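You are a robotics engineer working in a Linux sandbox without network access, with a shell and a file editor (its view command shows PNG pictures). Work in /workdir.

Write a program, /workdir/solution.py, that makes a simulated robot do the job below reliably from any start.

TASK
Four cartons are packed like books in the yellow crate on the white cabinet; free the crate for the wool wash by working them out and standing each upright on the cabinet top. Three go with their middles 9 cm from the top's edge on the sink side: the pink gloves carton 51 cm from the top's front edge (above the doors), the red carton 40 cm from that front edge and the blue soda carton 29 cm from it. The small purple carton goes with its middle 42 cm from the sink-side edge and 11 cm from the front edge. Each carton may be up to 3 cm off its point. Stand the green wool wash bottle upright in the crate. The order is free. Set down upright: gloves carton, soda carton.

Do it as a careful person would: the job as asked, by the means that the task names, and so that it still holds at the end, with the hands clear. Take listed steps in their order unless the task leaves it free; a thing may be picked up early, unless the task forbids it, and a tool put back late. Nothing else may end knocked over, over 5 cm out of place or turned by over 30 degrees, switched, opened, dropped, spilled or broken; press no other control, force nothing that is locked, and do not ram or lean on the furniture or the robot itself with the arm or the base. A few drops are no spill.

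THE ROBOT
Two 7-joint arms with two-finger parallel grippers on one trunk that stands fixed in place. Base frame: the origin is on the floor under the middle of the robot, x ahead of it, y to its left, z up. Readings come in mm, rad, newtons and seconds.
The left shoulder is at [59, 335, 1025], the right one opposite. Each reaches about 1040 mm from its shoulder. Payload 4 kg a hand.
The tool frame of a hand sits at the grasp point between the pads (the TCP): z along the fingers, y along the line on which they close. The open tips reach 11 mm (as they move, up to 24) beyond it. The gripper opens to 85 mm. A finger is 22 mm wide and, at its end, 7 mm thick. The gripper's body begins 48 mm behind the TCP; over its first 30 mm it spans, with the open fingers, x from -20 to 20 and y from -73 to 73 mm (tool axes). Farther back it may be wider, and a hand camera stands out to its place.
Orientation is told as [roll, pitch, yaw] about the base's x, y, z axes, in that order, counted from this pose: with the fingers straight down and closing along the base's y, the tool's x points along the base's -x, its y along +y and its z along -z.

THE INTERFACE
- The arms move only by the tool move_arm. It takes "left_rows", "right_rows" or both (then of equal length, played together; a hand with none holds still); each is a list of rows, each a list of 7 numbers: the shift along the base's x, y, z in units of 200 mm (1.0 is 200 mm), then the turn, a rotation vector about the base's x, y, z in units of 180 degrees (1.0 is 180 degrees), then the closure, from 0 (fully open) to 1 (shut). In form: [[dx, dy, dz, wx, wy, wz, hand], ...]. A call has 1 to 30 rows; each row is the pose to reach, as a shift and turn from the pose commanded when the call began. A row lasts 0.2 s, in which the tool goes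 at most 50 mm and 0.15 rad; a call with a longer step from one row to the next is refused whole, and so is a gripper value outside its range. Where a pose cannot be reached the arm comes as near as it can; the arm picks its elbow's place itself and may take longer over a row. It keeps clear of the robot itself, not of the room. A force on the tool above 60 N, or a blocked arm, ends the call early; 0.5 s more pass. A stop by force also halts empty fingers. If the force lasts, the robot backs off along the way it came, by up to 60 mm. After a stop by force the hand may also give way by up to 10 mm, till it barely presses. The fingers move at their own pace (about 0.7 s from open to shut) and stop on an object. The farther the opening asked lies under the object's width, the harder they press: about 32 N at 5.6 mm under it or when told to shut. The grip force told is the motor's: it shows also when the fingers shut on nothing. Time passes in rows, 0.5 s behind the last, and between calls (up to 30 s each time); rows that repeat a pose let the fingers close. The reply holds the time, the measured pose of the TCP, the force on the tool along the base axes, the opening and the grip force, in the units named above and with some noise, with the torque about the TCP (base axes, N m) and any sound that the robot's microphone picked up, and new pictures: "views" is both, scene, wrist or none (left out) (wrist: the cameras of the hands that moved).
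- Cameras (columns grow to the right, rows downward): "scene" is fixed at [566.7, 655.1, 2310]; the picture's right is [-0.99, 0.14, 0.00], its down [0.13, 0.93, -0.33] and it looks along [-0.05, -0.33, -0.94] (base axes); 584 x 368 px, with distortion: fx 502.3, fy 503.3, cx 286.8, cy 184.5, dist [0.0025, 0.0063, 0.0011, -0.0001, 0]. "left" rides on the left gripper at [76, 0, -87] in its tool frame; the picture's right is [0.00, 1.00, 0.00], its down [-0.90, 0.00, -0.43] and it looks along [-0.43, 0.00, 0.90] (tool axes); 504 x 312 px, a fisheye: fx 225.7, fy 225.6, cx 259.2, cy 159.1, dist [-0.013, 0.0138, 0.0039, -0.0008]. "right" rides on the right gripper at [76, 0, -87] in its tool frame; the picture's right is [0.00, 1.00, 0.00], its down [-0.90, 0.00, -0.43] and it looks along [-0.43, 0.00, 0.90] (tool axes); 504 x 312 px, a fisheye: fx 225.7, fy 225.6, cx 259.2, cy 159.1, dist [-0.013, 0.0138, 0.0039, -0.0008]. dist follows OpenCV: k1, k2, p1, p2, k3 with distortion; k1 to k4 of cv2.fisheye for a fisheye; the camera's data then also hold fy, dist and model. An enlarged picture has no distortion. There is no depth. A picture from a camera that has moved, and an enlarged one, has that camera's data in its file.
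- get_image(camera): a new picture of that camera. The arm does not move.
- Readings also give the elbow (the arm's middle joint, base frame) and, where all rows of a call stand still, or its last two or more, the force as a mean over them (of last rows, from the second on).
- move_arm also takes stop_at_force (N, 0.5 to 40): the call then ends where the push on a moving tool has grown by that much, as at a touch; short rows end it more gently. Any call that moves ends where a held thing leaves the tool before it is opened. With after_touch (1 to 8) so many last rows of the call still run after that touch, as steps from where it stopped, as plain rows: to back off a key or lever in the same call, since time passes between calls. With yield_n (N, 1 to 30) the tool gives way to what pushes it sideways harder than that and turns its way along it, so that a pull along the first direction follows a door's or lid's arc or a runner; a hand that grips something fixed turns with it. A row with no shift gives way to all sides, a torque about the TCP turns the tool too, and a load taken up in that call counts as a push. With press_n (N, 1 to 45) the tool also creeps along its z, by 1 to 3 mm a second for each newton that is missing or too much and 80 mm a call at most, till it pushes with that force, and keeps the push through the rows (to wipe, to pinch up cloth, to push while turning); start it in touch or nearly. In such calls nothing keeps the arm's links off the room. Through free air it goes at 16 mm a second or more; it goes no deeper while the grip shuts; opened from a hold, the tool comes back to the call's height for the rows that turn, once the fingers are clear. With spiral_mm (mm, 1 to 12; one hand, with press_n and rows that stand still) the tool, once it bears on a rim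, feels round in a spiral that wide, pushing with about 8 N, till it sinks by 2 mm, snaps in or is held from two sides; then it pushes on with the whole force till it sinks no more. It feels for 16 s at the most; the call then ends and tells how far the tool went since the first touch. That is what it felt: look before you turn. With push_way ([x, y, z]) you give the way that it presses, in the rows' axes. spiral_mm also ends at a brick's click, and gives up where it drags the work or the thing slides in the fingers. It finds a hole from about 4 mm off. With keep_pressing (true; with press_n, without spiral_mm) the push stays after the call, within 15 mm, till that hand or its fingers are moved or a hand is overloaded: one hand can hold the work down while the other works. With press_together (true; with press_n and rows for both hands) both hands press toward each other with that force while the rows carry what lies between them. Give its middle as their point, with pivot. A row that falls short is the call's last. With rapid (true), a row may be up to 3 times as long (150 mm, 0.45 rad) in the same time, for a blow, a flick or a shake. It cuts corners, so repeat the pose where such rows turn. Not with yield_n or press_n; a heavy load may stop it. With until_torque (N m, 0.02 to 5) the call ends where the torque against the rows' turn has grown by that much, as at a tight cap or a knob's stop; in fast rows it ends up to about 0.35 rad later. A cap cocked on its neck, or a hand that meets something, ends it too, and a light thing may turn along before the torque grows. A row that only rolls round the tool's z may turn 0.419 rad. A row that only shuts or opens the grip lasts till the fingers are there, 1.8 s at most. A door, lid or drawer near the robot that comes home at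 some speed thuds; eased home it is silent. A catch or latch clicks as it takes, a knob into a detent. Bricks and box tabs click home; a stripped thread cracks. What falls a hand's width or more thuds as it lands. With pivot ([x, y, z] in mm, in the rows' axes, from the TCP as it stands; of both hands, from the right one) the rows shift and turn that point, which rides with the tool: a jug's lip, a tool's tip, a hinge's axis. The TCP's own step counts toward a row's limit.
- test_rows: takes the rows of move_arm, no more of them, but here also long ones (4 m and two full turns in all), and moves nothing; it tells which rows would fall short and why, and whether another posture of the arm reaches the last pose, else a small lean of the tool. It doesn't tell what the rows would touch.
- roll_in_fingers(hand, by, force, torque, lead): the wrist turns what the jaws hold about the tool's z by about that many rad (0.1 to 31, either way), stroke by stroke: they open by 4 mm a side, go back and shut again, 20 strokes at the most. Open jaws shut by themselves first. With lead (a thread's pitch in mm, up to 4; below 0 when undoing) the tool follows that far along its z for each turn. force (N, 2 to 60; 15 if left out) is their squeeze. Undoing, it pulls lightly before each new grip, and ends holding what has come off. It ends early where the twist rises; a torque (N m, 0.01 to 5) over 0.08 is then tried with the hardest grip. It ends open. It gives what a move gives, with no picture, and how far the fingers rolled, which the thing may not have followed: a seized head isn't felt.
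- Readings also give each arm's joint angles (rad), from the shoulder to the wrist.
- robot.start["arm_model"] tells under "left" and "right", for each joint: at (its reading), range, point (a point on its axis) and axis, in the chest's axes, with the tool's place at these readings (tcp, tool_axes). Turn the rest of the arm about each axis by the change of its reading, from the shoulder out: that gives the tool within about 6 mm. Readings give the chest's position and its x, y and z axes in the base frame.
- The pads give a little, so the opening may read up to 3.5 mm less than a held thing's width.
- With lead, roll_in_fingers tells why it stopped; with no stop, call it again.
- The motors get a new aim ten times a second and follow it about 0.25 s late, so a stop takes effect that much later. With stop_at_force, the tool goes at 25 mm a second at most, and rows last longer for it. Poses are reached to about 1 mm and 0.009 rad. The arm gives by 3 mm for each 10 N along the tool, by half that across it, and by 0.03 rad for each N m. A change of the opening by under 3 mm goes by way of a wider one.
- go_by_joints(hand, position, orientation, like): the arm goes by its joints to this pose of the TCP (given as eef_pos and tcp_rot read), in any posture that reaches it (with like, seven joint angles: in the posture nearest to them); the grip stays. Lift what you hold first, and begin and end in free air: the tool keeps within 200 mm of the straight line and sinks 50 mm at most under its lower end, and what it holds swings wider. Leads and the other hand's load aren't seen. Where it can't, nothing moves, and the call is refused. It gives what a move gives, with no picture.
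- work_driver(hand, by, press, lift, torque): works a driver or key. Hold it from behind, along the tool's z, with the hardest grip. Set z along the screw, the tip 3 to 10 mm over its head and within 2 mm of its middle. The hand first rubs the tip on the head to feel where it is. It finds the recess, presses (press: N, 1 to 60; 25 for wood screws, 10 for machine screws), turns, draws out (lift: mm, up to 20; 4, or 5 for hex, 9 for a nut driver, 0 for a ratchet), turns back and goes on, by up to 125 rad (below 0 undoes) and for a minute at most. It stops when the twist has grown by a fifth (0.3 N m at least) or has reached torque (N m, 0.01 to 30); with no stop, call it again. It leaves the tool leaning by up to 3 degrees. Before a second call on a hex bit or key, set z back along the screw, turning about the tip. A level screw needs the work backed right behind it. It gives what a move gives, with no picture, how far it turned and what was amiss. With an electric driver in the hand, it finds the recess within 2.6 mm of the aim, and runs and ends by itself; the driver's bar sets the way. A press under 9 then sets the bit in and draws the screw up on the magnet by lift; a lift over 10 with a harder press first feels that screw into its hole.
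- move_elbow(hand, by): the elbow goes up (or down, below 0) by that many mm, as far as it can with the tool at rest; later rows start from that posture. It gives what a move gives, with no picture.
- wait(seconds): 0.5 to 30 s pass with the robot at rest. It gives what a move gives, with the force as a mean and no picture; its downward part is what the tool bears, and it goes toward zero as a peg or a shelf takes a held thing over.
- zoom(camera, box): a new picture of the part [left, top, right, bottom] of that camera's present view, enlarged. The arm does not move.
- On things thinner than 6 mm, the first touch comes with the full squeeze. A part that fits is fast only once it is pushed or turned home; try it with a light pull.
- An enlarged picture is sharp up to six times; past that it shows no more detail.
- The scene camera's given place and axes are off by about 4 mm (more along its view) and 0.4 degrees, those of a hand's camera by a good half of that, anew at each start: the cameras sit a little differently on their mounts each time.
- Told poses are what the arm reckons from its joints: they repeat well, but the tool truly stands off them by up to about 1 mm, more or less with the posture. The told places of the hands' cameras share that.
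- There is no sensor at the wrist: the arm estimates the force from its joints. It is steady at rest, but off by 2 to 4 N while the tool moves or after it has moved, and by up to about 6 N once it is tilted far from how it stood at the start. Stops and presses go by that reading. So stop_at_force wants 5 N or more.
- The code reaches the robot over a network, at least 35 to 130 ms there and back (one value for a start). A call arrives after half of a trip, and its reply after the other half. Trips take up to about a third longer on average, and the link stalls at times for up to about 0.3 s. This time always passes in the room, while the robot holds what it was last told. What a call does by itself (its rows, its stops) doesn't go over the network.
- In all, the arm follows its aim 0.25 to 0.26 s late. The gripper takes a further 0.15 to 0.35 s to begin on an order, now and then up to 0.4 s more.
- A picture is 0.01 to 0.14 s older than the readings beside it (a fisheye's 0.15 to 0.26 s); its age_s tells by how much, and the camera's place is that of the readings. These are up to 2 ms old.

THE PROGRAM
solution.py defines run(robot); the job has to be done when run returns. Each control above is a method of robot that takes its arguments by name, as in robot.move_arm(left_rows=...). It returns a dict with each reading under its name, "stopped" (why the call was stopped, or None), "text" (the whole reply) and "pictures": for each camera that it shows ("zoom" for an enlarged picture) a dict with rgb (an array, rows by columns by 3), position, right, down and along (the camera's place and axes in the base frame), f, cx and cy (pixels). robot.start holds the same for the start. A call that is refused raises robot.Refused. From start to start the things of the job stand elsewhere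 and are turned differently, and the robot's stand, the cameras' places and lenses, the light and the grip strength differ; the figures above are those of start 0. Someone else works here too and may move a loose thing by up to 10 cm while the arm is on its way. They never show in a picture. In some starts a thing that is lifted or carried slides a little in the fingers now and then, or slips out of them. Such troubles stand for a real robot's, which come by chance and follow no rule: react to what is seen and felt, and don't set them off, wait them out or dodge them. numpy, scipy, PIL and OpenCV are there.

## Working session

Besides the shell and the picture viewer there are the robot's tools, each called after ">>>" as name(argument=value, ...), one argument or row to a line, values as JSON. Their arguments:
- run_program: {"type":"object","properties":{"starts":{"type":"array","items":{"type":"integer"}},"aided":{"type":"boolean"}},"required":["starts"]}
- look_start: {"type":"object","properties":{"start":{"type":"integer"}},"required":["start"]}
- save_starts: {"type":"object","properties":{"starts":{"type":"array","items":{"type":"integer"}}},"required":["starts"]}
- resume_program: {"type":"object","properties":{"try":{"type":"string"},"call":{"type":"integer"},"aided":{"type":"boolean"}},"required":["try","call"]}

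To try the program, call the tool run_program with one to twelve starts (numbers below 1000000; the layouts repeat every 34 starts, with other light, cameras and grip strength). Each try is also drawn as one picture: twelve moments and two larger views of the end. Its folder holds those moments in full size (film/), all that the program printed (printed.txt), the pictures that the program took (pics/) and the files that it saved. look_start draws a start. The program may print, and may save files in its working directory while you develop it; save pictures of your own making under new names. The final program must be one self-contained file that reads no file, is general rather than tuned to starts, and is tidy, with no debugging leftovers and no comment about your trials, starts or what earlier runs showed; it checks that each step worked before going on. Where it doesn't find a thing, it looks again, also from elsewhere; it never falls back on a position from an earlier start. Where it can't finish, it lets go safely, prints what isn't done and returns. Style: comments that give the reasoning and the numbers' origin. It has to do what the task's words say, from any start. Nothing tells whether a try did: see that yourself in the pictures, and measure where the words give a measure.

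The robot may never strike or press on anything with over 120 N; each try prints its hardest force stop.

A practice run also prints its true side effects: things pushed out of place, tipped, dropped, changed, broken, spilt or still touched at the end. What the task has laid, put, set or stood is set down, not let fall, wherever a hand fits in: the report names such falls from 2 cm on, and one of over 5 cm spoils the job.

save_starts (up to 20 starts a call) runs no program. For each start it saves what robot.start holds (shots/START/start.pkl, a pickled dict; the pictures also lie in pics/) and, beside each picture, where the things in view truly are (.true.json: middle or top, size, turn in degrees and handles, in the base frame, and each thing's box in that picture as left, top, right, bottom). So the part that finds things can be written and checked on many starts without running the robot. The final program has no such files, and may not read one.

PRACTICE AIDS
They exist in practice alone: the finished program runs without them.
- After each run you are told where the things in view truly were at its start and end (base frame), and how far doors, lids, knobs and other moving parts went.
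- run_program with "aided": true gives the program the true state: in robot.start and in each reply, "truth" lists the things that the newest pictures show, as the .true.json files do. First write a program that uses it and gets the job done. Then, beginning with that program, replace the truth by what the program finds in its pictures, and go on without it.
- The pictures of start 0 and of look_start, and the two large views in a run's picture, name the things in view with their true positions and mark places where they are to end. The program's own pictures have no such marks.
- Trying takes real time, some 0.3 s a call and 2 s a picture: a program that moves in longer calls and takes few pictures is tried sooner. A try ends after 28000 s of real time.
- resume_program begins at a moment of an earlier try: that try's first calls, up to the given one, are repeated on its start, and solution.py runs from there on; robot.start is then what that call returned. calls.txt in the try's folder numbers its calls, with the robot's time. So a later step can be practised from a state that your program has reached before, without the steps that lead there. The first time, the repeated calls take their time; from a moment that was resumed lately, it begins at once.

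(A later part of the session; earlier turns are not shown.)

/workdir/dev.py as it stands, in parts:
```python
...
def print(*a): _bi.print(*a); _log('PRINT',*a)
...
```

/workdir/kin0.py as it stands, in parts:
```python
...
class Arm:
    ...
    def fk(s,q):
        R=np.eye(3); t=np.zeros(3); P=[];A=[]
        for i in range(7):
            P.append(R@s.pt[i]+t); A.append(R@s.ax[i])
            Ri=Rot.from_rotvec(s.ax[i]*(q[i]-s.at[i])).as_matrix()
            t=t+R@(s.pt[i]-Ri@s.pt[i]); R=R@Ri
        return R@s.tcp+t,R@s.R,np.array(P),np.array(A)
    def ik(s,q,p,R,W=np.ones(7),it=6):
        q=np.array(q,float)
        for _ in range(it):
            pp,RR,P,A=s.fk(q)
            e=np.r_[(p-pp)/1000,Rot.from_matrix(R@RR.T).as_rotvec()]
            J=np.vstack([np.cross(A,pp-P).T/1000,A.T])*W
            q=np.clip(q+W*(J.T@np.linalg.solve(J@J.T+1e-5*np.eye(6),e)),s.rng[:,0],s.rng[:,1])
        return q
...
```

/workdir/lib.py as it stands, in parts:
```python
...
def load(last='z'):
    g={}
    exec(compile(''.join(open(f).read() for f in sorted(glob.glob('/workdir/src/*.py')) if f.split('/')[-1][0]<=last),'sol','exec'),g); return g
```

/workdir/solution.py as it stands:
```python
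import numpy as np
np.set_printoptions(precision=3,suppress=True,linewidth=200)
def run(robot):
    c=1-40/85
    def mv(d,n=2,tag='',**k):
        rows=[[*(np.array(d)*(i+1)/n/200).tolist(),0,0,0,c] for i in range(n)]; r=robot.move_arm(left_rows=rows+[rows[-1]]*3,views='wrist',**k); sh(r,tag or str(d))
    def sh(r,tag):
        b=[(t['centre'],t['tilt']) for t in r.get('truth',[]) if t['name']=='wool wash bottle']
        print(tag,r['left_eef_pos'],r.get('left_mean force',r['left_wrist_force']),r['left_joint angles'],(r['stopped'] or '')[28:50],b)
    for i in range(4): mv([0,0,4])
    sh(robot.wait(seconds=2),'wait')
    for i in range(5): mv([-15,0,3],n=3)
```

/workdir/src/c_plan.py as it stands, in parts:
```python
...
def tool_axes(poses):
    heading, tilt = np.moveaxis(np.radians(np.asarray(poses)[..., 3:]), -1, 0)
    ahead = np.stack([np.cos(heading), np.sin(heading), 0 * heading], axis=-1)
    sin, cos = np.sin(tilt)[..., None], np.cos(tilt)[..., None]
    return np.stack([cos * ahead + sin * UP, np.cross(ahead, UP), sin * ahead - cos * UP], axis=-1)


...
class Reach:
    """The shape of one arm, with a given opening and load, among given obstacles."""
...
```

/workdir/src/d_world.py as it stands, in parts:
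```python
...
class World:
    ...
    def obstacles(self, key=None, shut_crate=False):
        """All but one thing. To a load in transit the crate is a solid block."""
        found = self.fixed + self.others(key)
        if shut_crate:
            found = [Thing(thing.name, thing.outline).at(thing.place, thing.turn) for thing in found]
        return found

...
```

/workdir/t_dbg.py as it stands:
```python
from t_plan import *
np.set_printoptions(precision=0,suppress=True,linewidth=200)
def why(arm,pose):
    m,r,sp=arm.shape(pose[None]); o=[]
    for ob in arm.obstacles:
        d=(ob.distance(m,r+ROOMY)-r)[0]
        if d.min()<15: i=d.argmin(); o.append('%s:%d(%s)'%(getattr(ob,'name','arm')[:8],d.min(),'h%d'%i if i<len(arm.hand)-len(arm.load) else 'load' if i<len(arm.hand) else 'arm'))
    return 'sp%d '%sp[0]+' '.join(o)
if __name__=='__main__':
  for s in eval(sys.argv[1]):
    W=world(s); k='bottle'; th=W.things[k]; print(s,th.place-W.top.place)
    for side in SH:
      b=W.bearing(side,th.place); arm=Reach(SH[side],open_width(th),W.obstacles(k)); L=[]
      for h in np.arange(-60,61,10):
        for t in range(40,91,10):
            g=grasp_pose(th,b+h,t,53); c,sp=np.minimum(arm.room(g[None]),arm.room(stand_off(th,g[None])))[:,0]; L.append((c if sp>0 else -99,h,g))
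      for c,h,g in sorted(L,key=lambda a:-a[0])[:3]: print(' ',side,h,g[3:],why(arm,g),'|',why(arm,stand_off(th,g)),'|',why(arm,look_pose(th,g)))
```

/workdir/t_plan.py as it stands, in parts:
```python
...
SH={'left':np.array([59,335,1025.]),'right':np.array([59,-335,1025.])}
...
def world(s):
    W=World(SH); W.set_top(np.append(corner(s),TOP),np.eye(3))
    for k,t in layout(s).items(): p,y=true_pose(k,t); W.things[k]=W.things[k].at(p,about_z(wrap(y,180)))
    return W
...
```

```bash
cd /workdir
python3 - <<'E'
from t_dbg import *
import pickle
W=world(7); arm=Reach(SH['left'],48,W.obstacles('bottle'))
for p in ([874.7,103.5,1147,0,60],[860,103.3,1150,0,60]): print(why(arm,np.array(p,float)))
from kin0 import Arm
np.set_printoptions(precision=2)
st=pickle.load(open('shots/0/start.pkl','rb'))
for h,sg in(('right',1),('left',-1)):
    a=Arm(st['arm_model'][h],np.array(st['chest position']))
    for p,q in (([484,20*sg,1300,30*sg,30],[-0.7*sg,0.3,0,0.9,0,1.4,0]),([330,-450*sg,1300,25*sg,55],[0.4*sg,-0.5,0,1.8,0,1.2,0]),([330,-330*sg,1300,25*sg,55],[0.4*sg,-0.5,0,1.8,0,1.2,0]),([330,-600*sg,1300,25*sg,55],[0.4*sg,-0.5,0,1.8,0,1.2,0])):
        p=np.array(p,float); q=a.ik(q,p[:3],tool_axes(p),W=np.array([1,1,0.05,1,1,1,1]),it=60); P=a.fk(q); print(h,p,q,(P[0]-p[:3]).round(),P[2][3].round())
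E
```

```text
sp71 bleach j:11(h23)
sp82 ammonia :13(h32) bleach j:4(h23)
right [ 484.   20. 1300.   30.   30.] [ 3.05 -0.23  2.49  0.93  3.05 -1.42 -3.05] [ 34. -60.  28.] [ 152. -321. 1436.]
right [ 330. -450. 1300.   25.   55.] [-0.74 -0.24  0.46  1.65 -0.86  1.71  1.5 ] [0. 0. 0.] [ -16. -268. 1434.]
right [ 330. -330. 1300.   25.   55.] [-0.42 -0.53  0.27  1.8  -0.71  1.4   1.08] [0. 0. 0.] [-135. -248. 1389.]
right [ 330. -600. 1300.   25.   55.] [-3.05 -1.05  1.05  2.53  2.51  2.04 -3.05] [ 46. 630. -62.] [ 419. -290. 1240.]
left [ 484.  -20. 1300.  -30.   30.] [ 0.75  0.28  0.    0.83  0.11  1.52 -0.2 ] [-0. -0.  0.] [ 149.  255. 1429.]
left [ 330.  450. 1300.  -25.   55.] [ 0.75 -0.77  0.73  2.53 -3.05 -2.04 -1.81] [-428.  -59. -259.] [-147.  534. 1330.]
left [ 330.  330. 1300.  -25.   55.] [-0.69 -0.5   0.19  1.8  -0.82  1.52  1.21] [0. 0. 0.] [ -97.  207. 1395.]
left [ 330.  600. 1300.  -25.   55.] [-1.94  0.88 -2.21  0.96  3.05 -1.88  3.05] [ -70. -103.  103.] [ -70.  625. 1296.]
```

View /workdir/runs/010_start7/film.png

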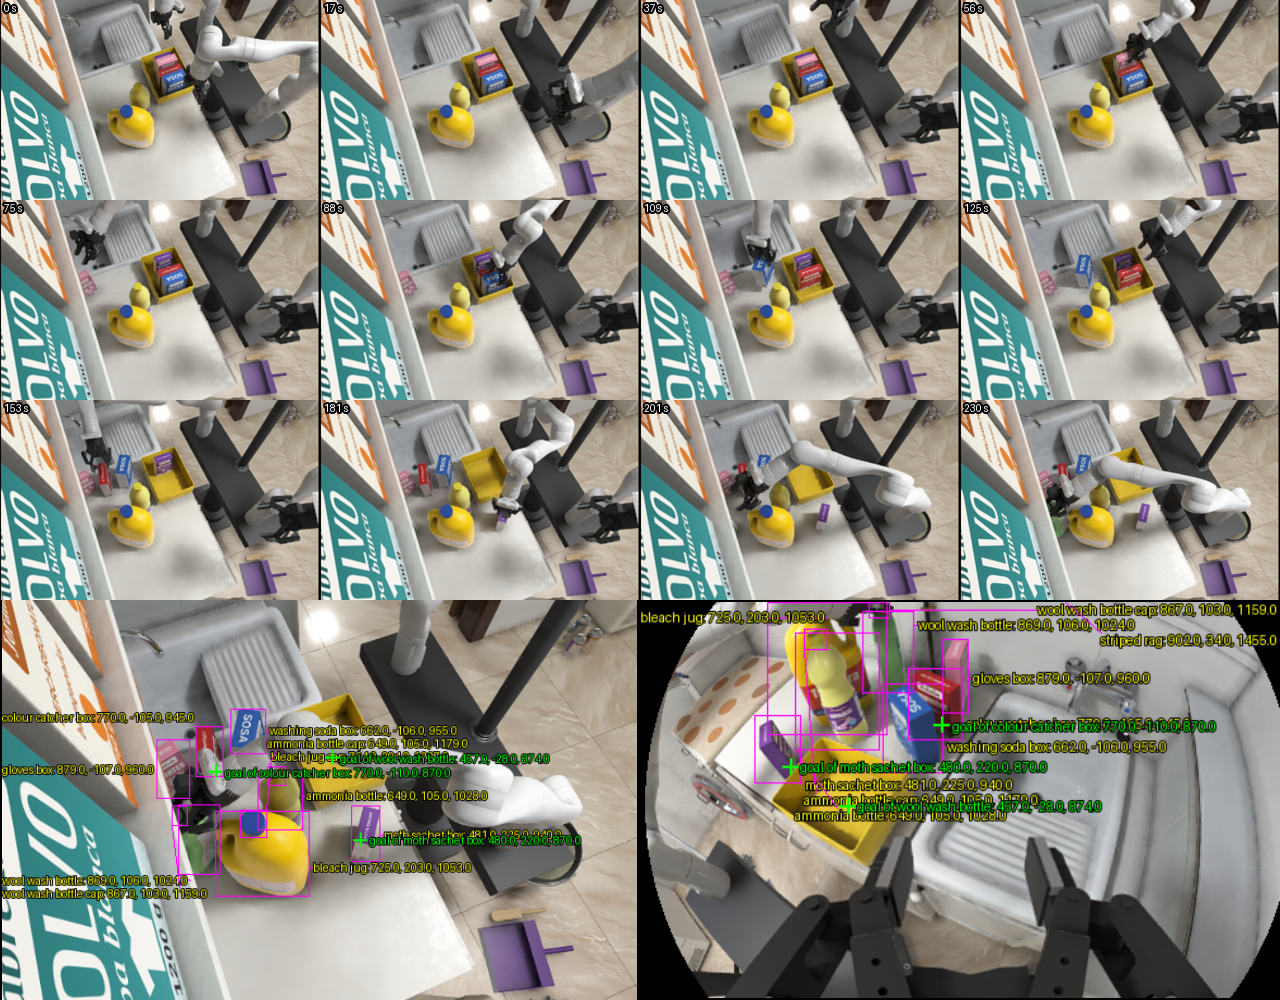

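```bash
cd /workdir && ls && cat build.sh && wc -l src/*.py dev.py
```

```text
an6.py
an_bird.py
an_col.py
an_fitshape.py
an_shape.py
build.sh
data.py
dev.py
exp
geo.py
kin0.py
lay.py
lib.py
log.txt
mont.py
pics
runs
shots
show.sh
solution.py
src
start0
summ.py
t_close.py
t_dbg.py
t_fix.py
t_fix2.py
t_hand.py
t_plan.py
t_survey.py
v
viz.py
#!/bin/bash
# build.sh [dev]: concatenates src into solution.py
cd /workdir; cat src/*.py > solution.py; [ "$1" = dev ] && cat dev.py >> solution.py; python3 -m py_compile solution.py && wc -l solution.py; rm -rf __pycache__
  196 src/a_model.py
  198 src/b_vision.py
  180 src/c_plan.py
  253 src/d_world.py
  106 src/e_arm.py
  353 src/f_job.py
   61 dev.py
 1347 total
```

```bash
cd /workdir && cat src/a_model.py src/b_vision.py
```

```text
"""Empties the yellow crate onto the cabinet top and stands the wool wash in it.

The things are found by fitting their shapes to their colours in the pictures.
Grasps and paths are then searched in that model of the room, and each step is
checked by the finger gap, the force and a new picture. Lengths are in mm and
in the base frame, angles in degrees unless rad is written.
"""
import copy
import itertools
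from collections import Counter, namedtuple

import cv2
import numpy as np
from scipy.sparse.csgraph import dijkstra
from scipy.spatial.transform import Rotation

# ------------------------------------------------------------------ the room
# Sizes of the furniture and of the things were measured in the cameras'
# pictures. Where each of them stands is found anew in every run.

TOP = 870.0                   # height of the cabinet top
TOP_SIZE = (600.0, 800.0)     # front edge to back, sink side to far side
FLOOR = 4.0                   # thickness of the crate's floor
RIM = 90.0                    # height of the crate

# The task's points: mm from the front edge, mm from the sink-side edge.
GOALS = {"pink": (510, 90), "red": (400, 90), "blue": (290, 90), "purple": (110, 420)}
GOAL_TOLERANCE = 30.0

# Ranges of hue (degrees) and saturation after white balance. The least
# saturation is about half the paint's, so that outlines fall on mid-edge.
COLOURS = {
    "pink": ((315, 349), (0.17, 0.52)),
    "red": ((347, 372), (0.48, 1.0)),
    "blue": ((203, 236), (0.35, 1.0)),
    "purple": ((252, 300), (0.27, 1.0)),
    "green": ((82, 145), (0.17, 1.0)),
    "lemon": ((50, 72), (0.22, 0.62)),
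    "yellow": ((36, 62), (0.62, 1.0)),
}

UP = np.array([0.0, 0.0, 1.0])


class Stuck(Exception):
    """A step cannot be done; the message says why."""


def about_z(degrees):
    """Rotation matrix, or matrices, about the vertical."""
    return Rotation.from_rotvec(np.radians(degrees)[..., None] * UP).as_matrix()


def wrap(degrees, period=360.0):
    """The equivalent angle nearest to zero."""
    return (degrees + period / 2) % period - period / 2


def slab(length, width, low, high, radius=0.0, x=0.0, y=0.0):
    """An upright box with rounded side edges: middle, half sizes, radius."""
    return (np.array([x, y, (low + high) / 2]),
            np.array([length, width, high - low]) / 2, radius)


def disc(diameter, low, high, x=0.0, y=0.0):
    return slab(diameter, diameter, low, high, diameter / 2, x, y)


def block(x0, x1, y0, y1, low, high):
    return slab(x1 - x0, y1 - y0, low, high, 0.0, (x0 + x1) / 2, (y0 + y1) / 2)


def slab_distance(points, slabs):
    """Signed distance from points to the nearest of the slabs."""
    least = np.inf
    for middle, half, radius in slabs:
        x, y, z = np.moveaxis(np.abs(points - middle) - half + [radius, radius, 0], -1, 0)
        side = (np.hypot(np.maximum(x, 0), np.maximum(y, 0))
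                + np.minimum(np.maximum(x, y), 0) - radius)
        least = np.minimum(least, np.hypot(np.maximum(side, 0), np.maximum(z, 0))
                           + np.minimum(np.maximum(side, z), 0))
    return least


class Thing:
    """A rigid shape made of slabs. Its frame sits in the middle of its foot, x along its length."""

    def __init__(self, name, slabs, colours=(), outline=None, carton=False):
        self.name, self.slabs = name, slabs
        self.colours = colours               # of its body, then of its label and cap
        self.outline = outline or slabs      # the shape as a camera sees it
        self.carton = carton                 # a carton's end toward +x is a white panel of text
        self.low = np.min([middle - half for middle, half, _ in slabs], axis=0)
        self.high = np.max([middle + half for middle, half, _ in slabs], axis=0)
        self.size = self.high - self.low
        self.place, self.turn = None, np.eye(3)
        self.skins = {}

    def at(self, place, turn):
        """The same thing in another pose."""
        other = copy.copy(self)
        other.place, other.turn = np.asarray(place, float), turn
        return other

    @property
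    def middle(self):
        return self.place + self.turn[:, 2] * self.high[2] / 2

    @property
    def top(self):
        return self.place + self.turn[:, 2] * self.high[2]

    @property
    def yaw(self):
        return np.degrees(np.arctan2(self.turn[1, 0], self.turn[0, 0]))

    @property
    def lean(self):
        return np.degrees(np.arccos(np.clip(self.turn[2, 2], -1, 1)))

    def distance(self, points, within=150.0):
        """Signed distance to the surface; only roughly beyond `within`, to save work."""
        local = (points - self.place) @ self.turn
        x, y, z = np.moveaxis(np.maximum(self.low - local, local - self.high), -1, 0)
        result = np.maximum(np.maximum(x, y), z)
        near = result < within
        if near.any():
            result[near] = slab_distance(local[near], self.slabs)
        return result

    def skin(self, step):
        """Points on the outline about `step` apart, and their normals scaled by their area."""
        if step not in self.skins:
            count = np.maximum(np.round(self.size / step).astype(int), 2)
            cell = self.size / count
            cells = np.moveaxis(np.indices(count + 2), 0, -1)
            inside = slab_distance(self.low + (cells - 0.5) * cell, self.outline) < 0
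            points, areas = [], []
            for axis, way in enumerate(np.eye(3)):
                faces = np.argwhere(np.diff(inside, axis=axis))
                points.append(self.low + (faces - 0.5 + way / 2) * cell)
                areas.append(np.full(len(faces), cell.prod() / cell[axis]))
            points, areas = np.vstack(points), np.concatenate(areas)
            normals = np.stack([slab_distance(points + way, self.outline)
                                - slab_distance(points - way, self.outline)
                                for way in np.eye(3)], axis=-1)
            normals /= np.linalg.norm(normals, axis=1, keepdims=True) + 1e-9
            points -= slab_distance(points, self.outline)[:, None] * normals
            # A staircase of cell faces has |nx| + |ny| + |nz| times the true area.
            areas /= np.maximum(np.abs(normals).sum(axis=1), 1)
            keep = normals[:, 0] < (0.9 if self.carton else 2)
            self.skins[step] = points[keep], (normals * areas[:, None])[keep]
        return self.skins[step]


def catalogue():
    """The loose things on the cabinet, by the names used in this program."""
    def carton(name, colour, length, width, height):
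        return Thing(name, [slab(length, width, 0, height)], [colour], carton=True)

    crate_walls = [slab(200, 260, 0, FLOOR),
                   slab(4, 260, 0, RIM, x=-98), slab(4, 260, 0, RIM, x=98),
                   slab(200, 4, 0, RIM, y=-128), slab(200, 4, 0, RIM, y=128)]
    return {
        "ammonia": Thing("ammonia bottle", [disc(86, 0, 255), disc(68, 0, 278), disc(48, 0, 295),
                                            disc(34, 0, 321)], ["lemon", "purple"]),
        "jug": Thing("bleach jug", [slab(178, 108, 0, 260, 45), slab(148, 84, 0, 300, 42),
                                    slab(108, 68, 0, 322, 34), disc(58, 0, 340),
                                    disc(46, 0, 368)], ["yellow", "red", "blue", "lemon"]),
        "crate": Thing("crate", crate_walls, ["yellow"], outline=[slab(200, 260, 0, RIM, 10)]),
        # The wool wash's frame is on the axis of its cap, which has a wider collar.
        "bottle": Thing("wool wash bottle", [slab(112, 72, 0, 185, 30), slab(92, 60, 0, 205, 30),
                                             slab(74, 52, 0, 220, 26), slab(60, 50, 0, 234, 25),
                                             disc(48, 0, 250), disc(34, 0, 281)], ["green"]),
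        "pink": carton("pink gloves carton", "pink", 100, 40, 180),
        "blue": carton("blue soda carton", "blue", 110, 55, 170),
        "purple": carton("purple carton", "purple", 90, 40, 140),
        "red": carton("red carton", "red", 120, 40, 150),
    }


def fixtures():
    """What is built in round the cabinet, from the top's front corner on the sink side."""
    return [Thing(name, slabs) for name, slabs in {
        "cabinet and sink": [block(-30, 630, -470, 800, -200, 0)],
        "wall": [block(625, 900, -700, 1200, -200, 1000)],
        "gas pipe": [disc(24, 0, 430, 606, 235), block(600, 630, 215, 255, 229, 245),
                     block(550, 630, -330, 250, 395, 455)],
        "switch": [block(608, 630, 450, 570, 190, 290)],
        "wall box": [block(458, 630, 100, 365, 483, 630)],
        "shelf": [block(380, 630, -500, 900, 730, 1000)],
        "tap": [block(430, 630, -290, -90, 100, 240)],
        "partition": [block(-90, 630, -610, -455, -200, 250)],
    }.items()]


# -------------------------------------------------------------------- seeing

def ramp(values, zero, one):
    """0 at `zero`, 1 at `one`, straight between them and level beyond."""
    return np.clip((values - zero) / (one - zero), 0, 1)


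def filled(mask):
    """The mask with its holes filled."""
    mask = mask.astype(np.uint8)
    rims = cv2.findContours(mask, cv2.RETR_EXTERNAL, cv2.CHAIN_APPROX_SIMPLE)[0]
    return cv2.drawContours(mask, rims, -1, 1, cv2.FILLED) > 0


class View:
    """One picture with its camera."""

    def __init__(self, picture):
        self.picture = picture
        self.eye = np.array(picture["position"], float)
        self.axes = np.array([picture[key] for key in ("right", "down", "along")], float).T
        rgb = picture["rgb"].astype(np.float32) / 255
        # Wall, top and sink are grey, so the greyish pixels show the colour cast.
        high, low = rgb.max(axis=2), rgb.min(axis=2)
        grey = rgb[(high > 0.27) & (high < 0.98) & (high - low < 0.22 * high)]
        if len(grey):
            rgb /= np.median(grey / grey.mean(axis=1, keepdims=True), axis=0)
        self.hue, self.saturation, self.value = cv2.split(cv2.cvtColor(rgb, cv2.COLOR_RGB2HSV))
        self.masks = {
            colour: (((self.hue - first) % 360 <= last - first) & (self.saturation >= least)
                     & (self.saturation <= most) & (self.value > 0.12))
            for colour, ((first, last), (least, most)) in COLOURS.items()}
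        # Closing takes in the seams of mixed colour between one thing and the next.
        self.coloured = filled(cv2.morphologyEx(self.mask(COLOURS).astype(np.uint8), cv2.MORPH_CLOSE,
                                                np.ones((5, 5), np.uint8)))

    def mask(self, colours):
        return np.any([self.masks[colour] for colour in colours], axis=0)

    def pixels(self, seen):
        """Columns and rows of points given in the camera's axes, by OpenCV's lens models."""
        p = self.picture
        x, y, z = np.moveaxis(seen, -1, 0)
        off_axis = np.hypot(x, y) + 1e-6
        k = [float(value) for value in p.get("dist", np.zeros(5))]
        if p.get("model") == "fisheye":
            r = np.arctan2(off_axis, z)
            terms = k[:4]
        else:
            r = np.minimum(off_axis / np.maximum(z, 1e-3), 2.0)
            terms = [k[0], k[1], k[4]]
        scale = r * (1 + sum(term * (r * r) ** (i + 1) for i, term in enumerate(terms))) / off_axis
        return ((float(p["cx"]) + float(p["f"]) * scale * x).astype(np.float32),
                (float(p["cy"]) + float(p.get("fy", p["f"])) * scale * y).astype(np.float32))

    def hull(self, thing):
        """The pixels that a thing of known pose covers, with a margin."""
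        seen = (thing.skin(12)[0] @ thing.turn.T + thing.place - self.eye) @ self.axes
        canvas = np.zeros(self.value.shape, np.uint8)
        if (seen[:, 2] > 10).sum() > 2:
            corners = np.stack(self.pixels(seen[seen[:, 2] > 10]), axis=-1).round().astype(np.int32)
            cv2.fillConvexPoly(canvas, cv2.convexHull(corners), 1)
        return cv2.dilate(canvas, np.ones((7, 7), np.uint8)) > 0


class Evidence:
    """What some views say about where one thing is, given the other things already found."""

    def __init__(self, thing, views, others=(), unhidden=False):
        self.thing, self.views, self.maps = thing, views, {}
        for view in views:
            # +1 on the thing's colour, print included, and -1 on plain background. The black
            # gripper says nothing, and other things say little, as they may stand in front.
            votes = -ramp(view.value, 0.18, 0.32)
            votes[view.coloured] = -1.0 if unhidden else -0.12
            votes[view.mask(thing.colours)] = 0.3
            votes[filled(view.mask(thing.colours[:1]))] = 1.0
            for other in others:
                shared = set(other.colours) & set(thing.colours)
                if shared:
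                    votes[view.hull(other) & view.mask(shared)] = 0.0
            self.maps[view, 0] = votes.astype(np.float32)

    def votes(self, view, places, turns, step):
        """For each pose and surface point: the vote there and the solid angle it covers."""
        points, normals = (part.astype(np.float32) for part in self.thing.skin(step))
        eyes = np.einsum("nji,nj->ni", turns, view.eye - places).astype(np.float32)
        seen = (points - eyes[:, None]) @ (turns.transpose(0, 2, 1) @ view.axes).astype(np.float32)
        facing = np.maximum(eyes @ normals.T - (points * normals).sum(axis=1), 0)
        ranges = np.einsum("nij,nij->ni", seen, seen) ** 0.5
        # The map is blurred to the spacing of the points, or their sum would be bumpy.
        blur = max(round(0.9 * step * view.picture["f"] / ranges.mean()) / 2, 0.5)
        if (view, blur) not in self.maps:
            self.maps[view, blur] = cv2.GaussianBlur(self.maps[view, 0], (0, 0), blur)
        votes = cv2.remap(self.maps[view, blur], *view.pixels(seen), cv2.INTER_LINEAR)
        return votes, facing / np.maximum(ranges, 70) ** 3     # nothing comes nearer to a lens

    def agreement(self, places, turns, step):
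        """The votes summed over the thing's silhouettes, for each of the poses."""
        total = np.zeros(len(places))
        for view, first in itertools.product(self.views, range(0, len(places), 1000)):
            part = slice(first, first + 1000)
            votes, angles = self.votes(view, places[part], turns[part], step)
            # An arm may hide the thing altogether, so one view's "no" is limited.
            total[part] += np.maximum((votes * angles).sum(axis=1), -0.4 * angles.sum(axis=1))
        return total

    def support(self, thing):
        """The largest share of its silhouette that shows its colour in one view, and the share
        of all clear votes that are against it."""
        most = shown = denied = 0.0
        for view in self.views:
            votes, angles = self.votes(view, thing.place[None], thing.turn[None], 5)
            yes = (angles * (votes > 0.5)).sum()
            most, shown = max(most, yes / (angles.sum() + 1e-9)), shown + yes
            denied += (angles * (votes < -0.7)).sum()
        return most, denied / (shown + denied + 1e-9)

    def refine(self, thing, freedoms, step, rounds=16):
        """Pattern search for the pose that agrees best. Returns the agreement and the moved thing.

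        Each freedom is a shift (mm) and a turn about the thing's middle (rad): the first stride.
        """
        pattern = np.array(list(itertools.product((0, -1, 1), repeat=len(freedoms))))
        pattern = pattern[np.abs(pattern).sum(axis=1) <= 2] @ np.array(freedoms, float)
        for _ in range(rounds):
            turns = Rotation.from_rotvec(pattern[:, 3:]).as_matrix() @ thing.turn
            places = thing.middle + pattern[:, :3] - turns[:, :, 2] * thing.high[2] / 2
            scores = self.agreement(places, turns, step)
            best = np.argmax(scores)
            thing = thing.at(places[best], turns[best])
            pattern *= 0.5 if best == 0 else 0.95
        return scores[best], thing

    def search(self, spots, turns, others=()):
        """The best fit near the given middles and orientations that leaves room for the others."""
        thing = self.thing
        middles, turns = np.repeat(spots, len(turns), axis=0), np.tile(turns, (len(spots), 1, 1))
        places = middles - turns[:, :, 2] * thing.high[2] / 2
        scores = self.agreement(places, turns, 30)
        core = middles[:, None] + turns[:, None, :, 0] * np.array([[-0.3], [0], [0.3]]) * thing.size[0]
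        for other in others:
            scores[other.distance(core).min(axis=1) < 3] = -np.inf
        fits = []
        for _ in range(4):
            best = np.argmax(scores)
            fits.append(self.refine(thing.at(places[best], turns[best]), on_a_level(10, 12), 12, 10))
            alike = np.abs(turns[:, :, 0] @ turns[best, :, 0]) > 0.8
            scores[alike & (np.linalg.norm(middles - middles[best], axis=1) < 45)] = -np.inf
        return self.refine(max(fits, key=lambda fit: fit[0])[1], on_a_level(3, 4), 6)


def on_a_level(shift, turn):
    """The freedoms of a thing that rests on the top."""
    return [[shift, 0, 0, 0, 0, 0], [0, shift, 0, 0, 0, 0], [0, 0, 0, 0, 0, np.radians(turn)]]


def grid(xs, ys, z):
    return np.array([(x, y, z) for x in xs for y in ys], float)


def find_top(views, crate):
    """The top's front corner on the sink side, its yaw, and how much of each of those edges shows.

    All views are mapped onto the top's plane. There its rectangle, which holds the crate, is
    laid where the pictures turn darker outward along its front, sink-side and far edges.
    """
    cell = 2.0
    depth, width = (int(side / cell) for side in TOP_SIZE)
    offsets = np.moveaxis(np.indices((2 * depth, 2 * width)), 0, -1) * cell - TOP_SIZE
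    plane = np.dstack([offsets + crate.place[:2], np.full(offsets.shape[:2], TOP)])
    steps = np.zeros((3, 2 * depth, 2 * width), np.float32)
    for view in views:
        where = view.pixels((plane - view.eye) @ view.axes)
        light = cv2.remap(np.log(view.value + 0.1), *where, cv2.INTER_LINEAR,
                          borderMode=cv2.BORDER_REPLICATE)
        plain = cv2.remap(ramp(view.saturation, 0.35, 0.25) * ramp(view.value, 0.2, 0.3),
                          *where, cv2.INTER_LINEAR)
        for step, (axis, inward) in zip(steps, ((0, 1), (1, 1), (1, -1))):
            smooth = cv2.GaussianBlur(light, (0, 0), sigmaX=(3, 0.7)[axis], sigmaY=(0.7, 3)[axis])
            rise = inward * np.gradient(smooth, axis=axis)
            step += np.tanh(rise / 0.06) * np.roll(plain, -4 * inward, axis)
    best = (-np.inf,)
    for yaw in np.arange(-10, 10.1, 0.25):
        warp = cv2.getRotationMatrix2D((width, depth), -yaw, 1.0)
        front, sink, far = (cv2.warpAffine(step, warp, step.shape[::-1]) for step in steps)
        front, sink, far = front.cumsum(axis=1), sink.cumsum(axis=0), far.cumsum(axis=0)
        front = (front[:, width:] - front[:, :width])[:depth]
        sink, far = (sink[depth:] - sink[:depth])[:, :width], (far[depth:] - far[:depth])[:, width:]
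        score = front + sink + 0.5 * far
        cell_of = np.unravel_index(np.argmax(score), score.shape)
        if score[cell_of] > best[0]:
            best = score[cell_of], offsets[cell_of], yaw, front[cell_of] / width, sink[cell_of] / depth
    _, offset, yaw, *shown = best
    turn = about_z(yaw)
    return np.append(crate.place[:2], TOP) + turn @ np.append(offset, 0), turn, min(shown)
```

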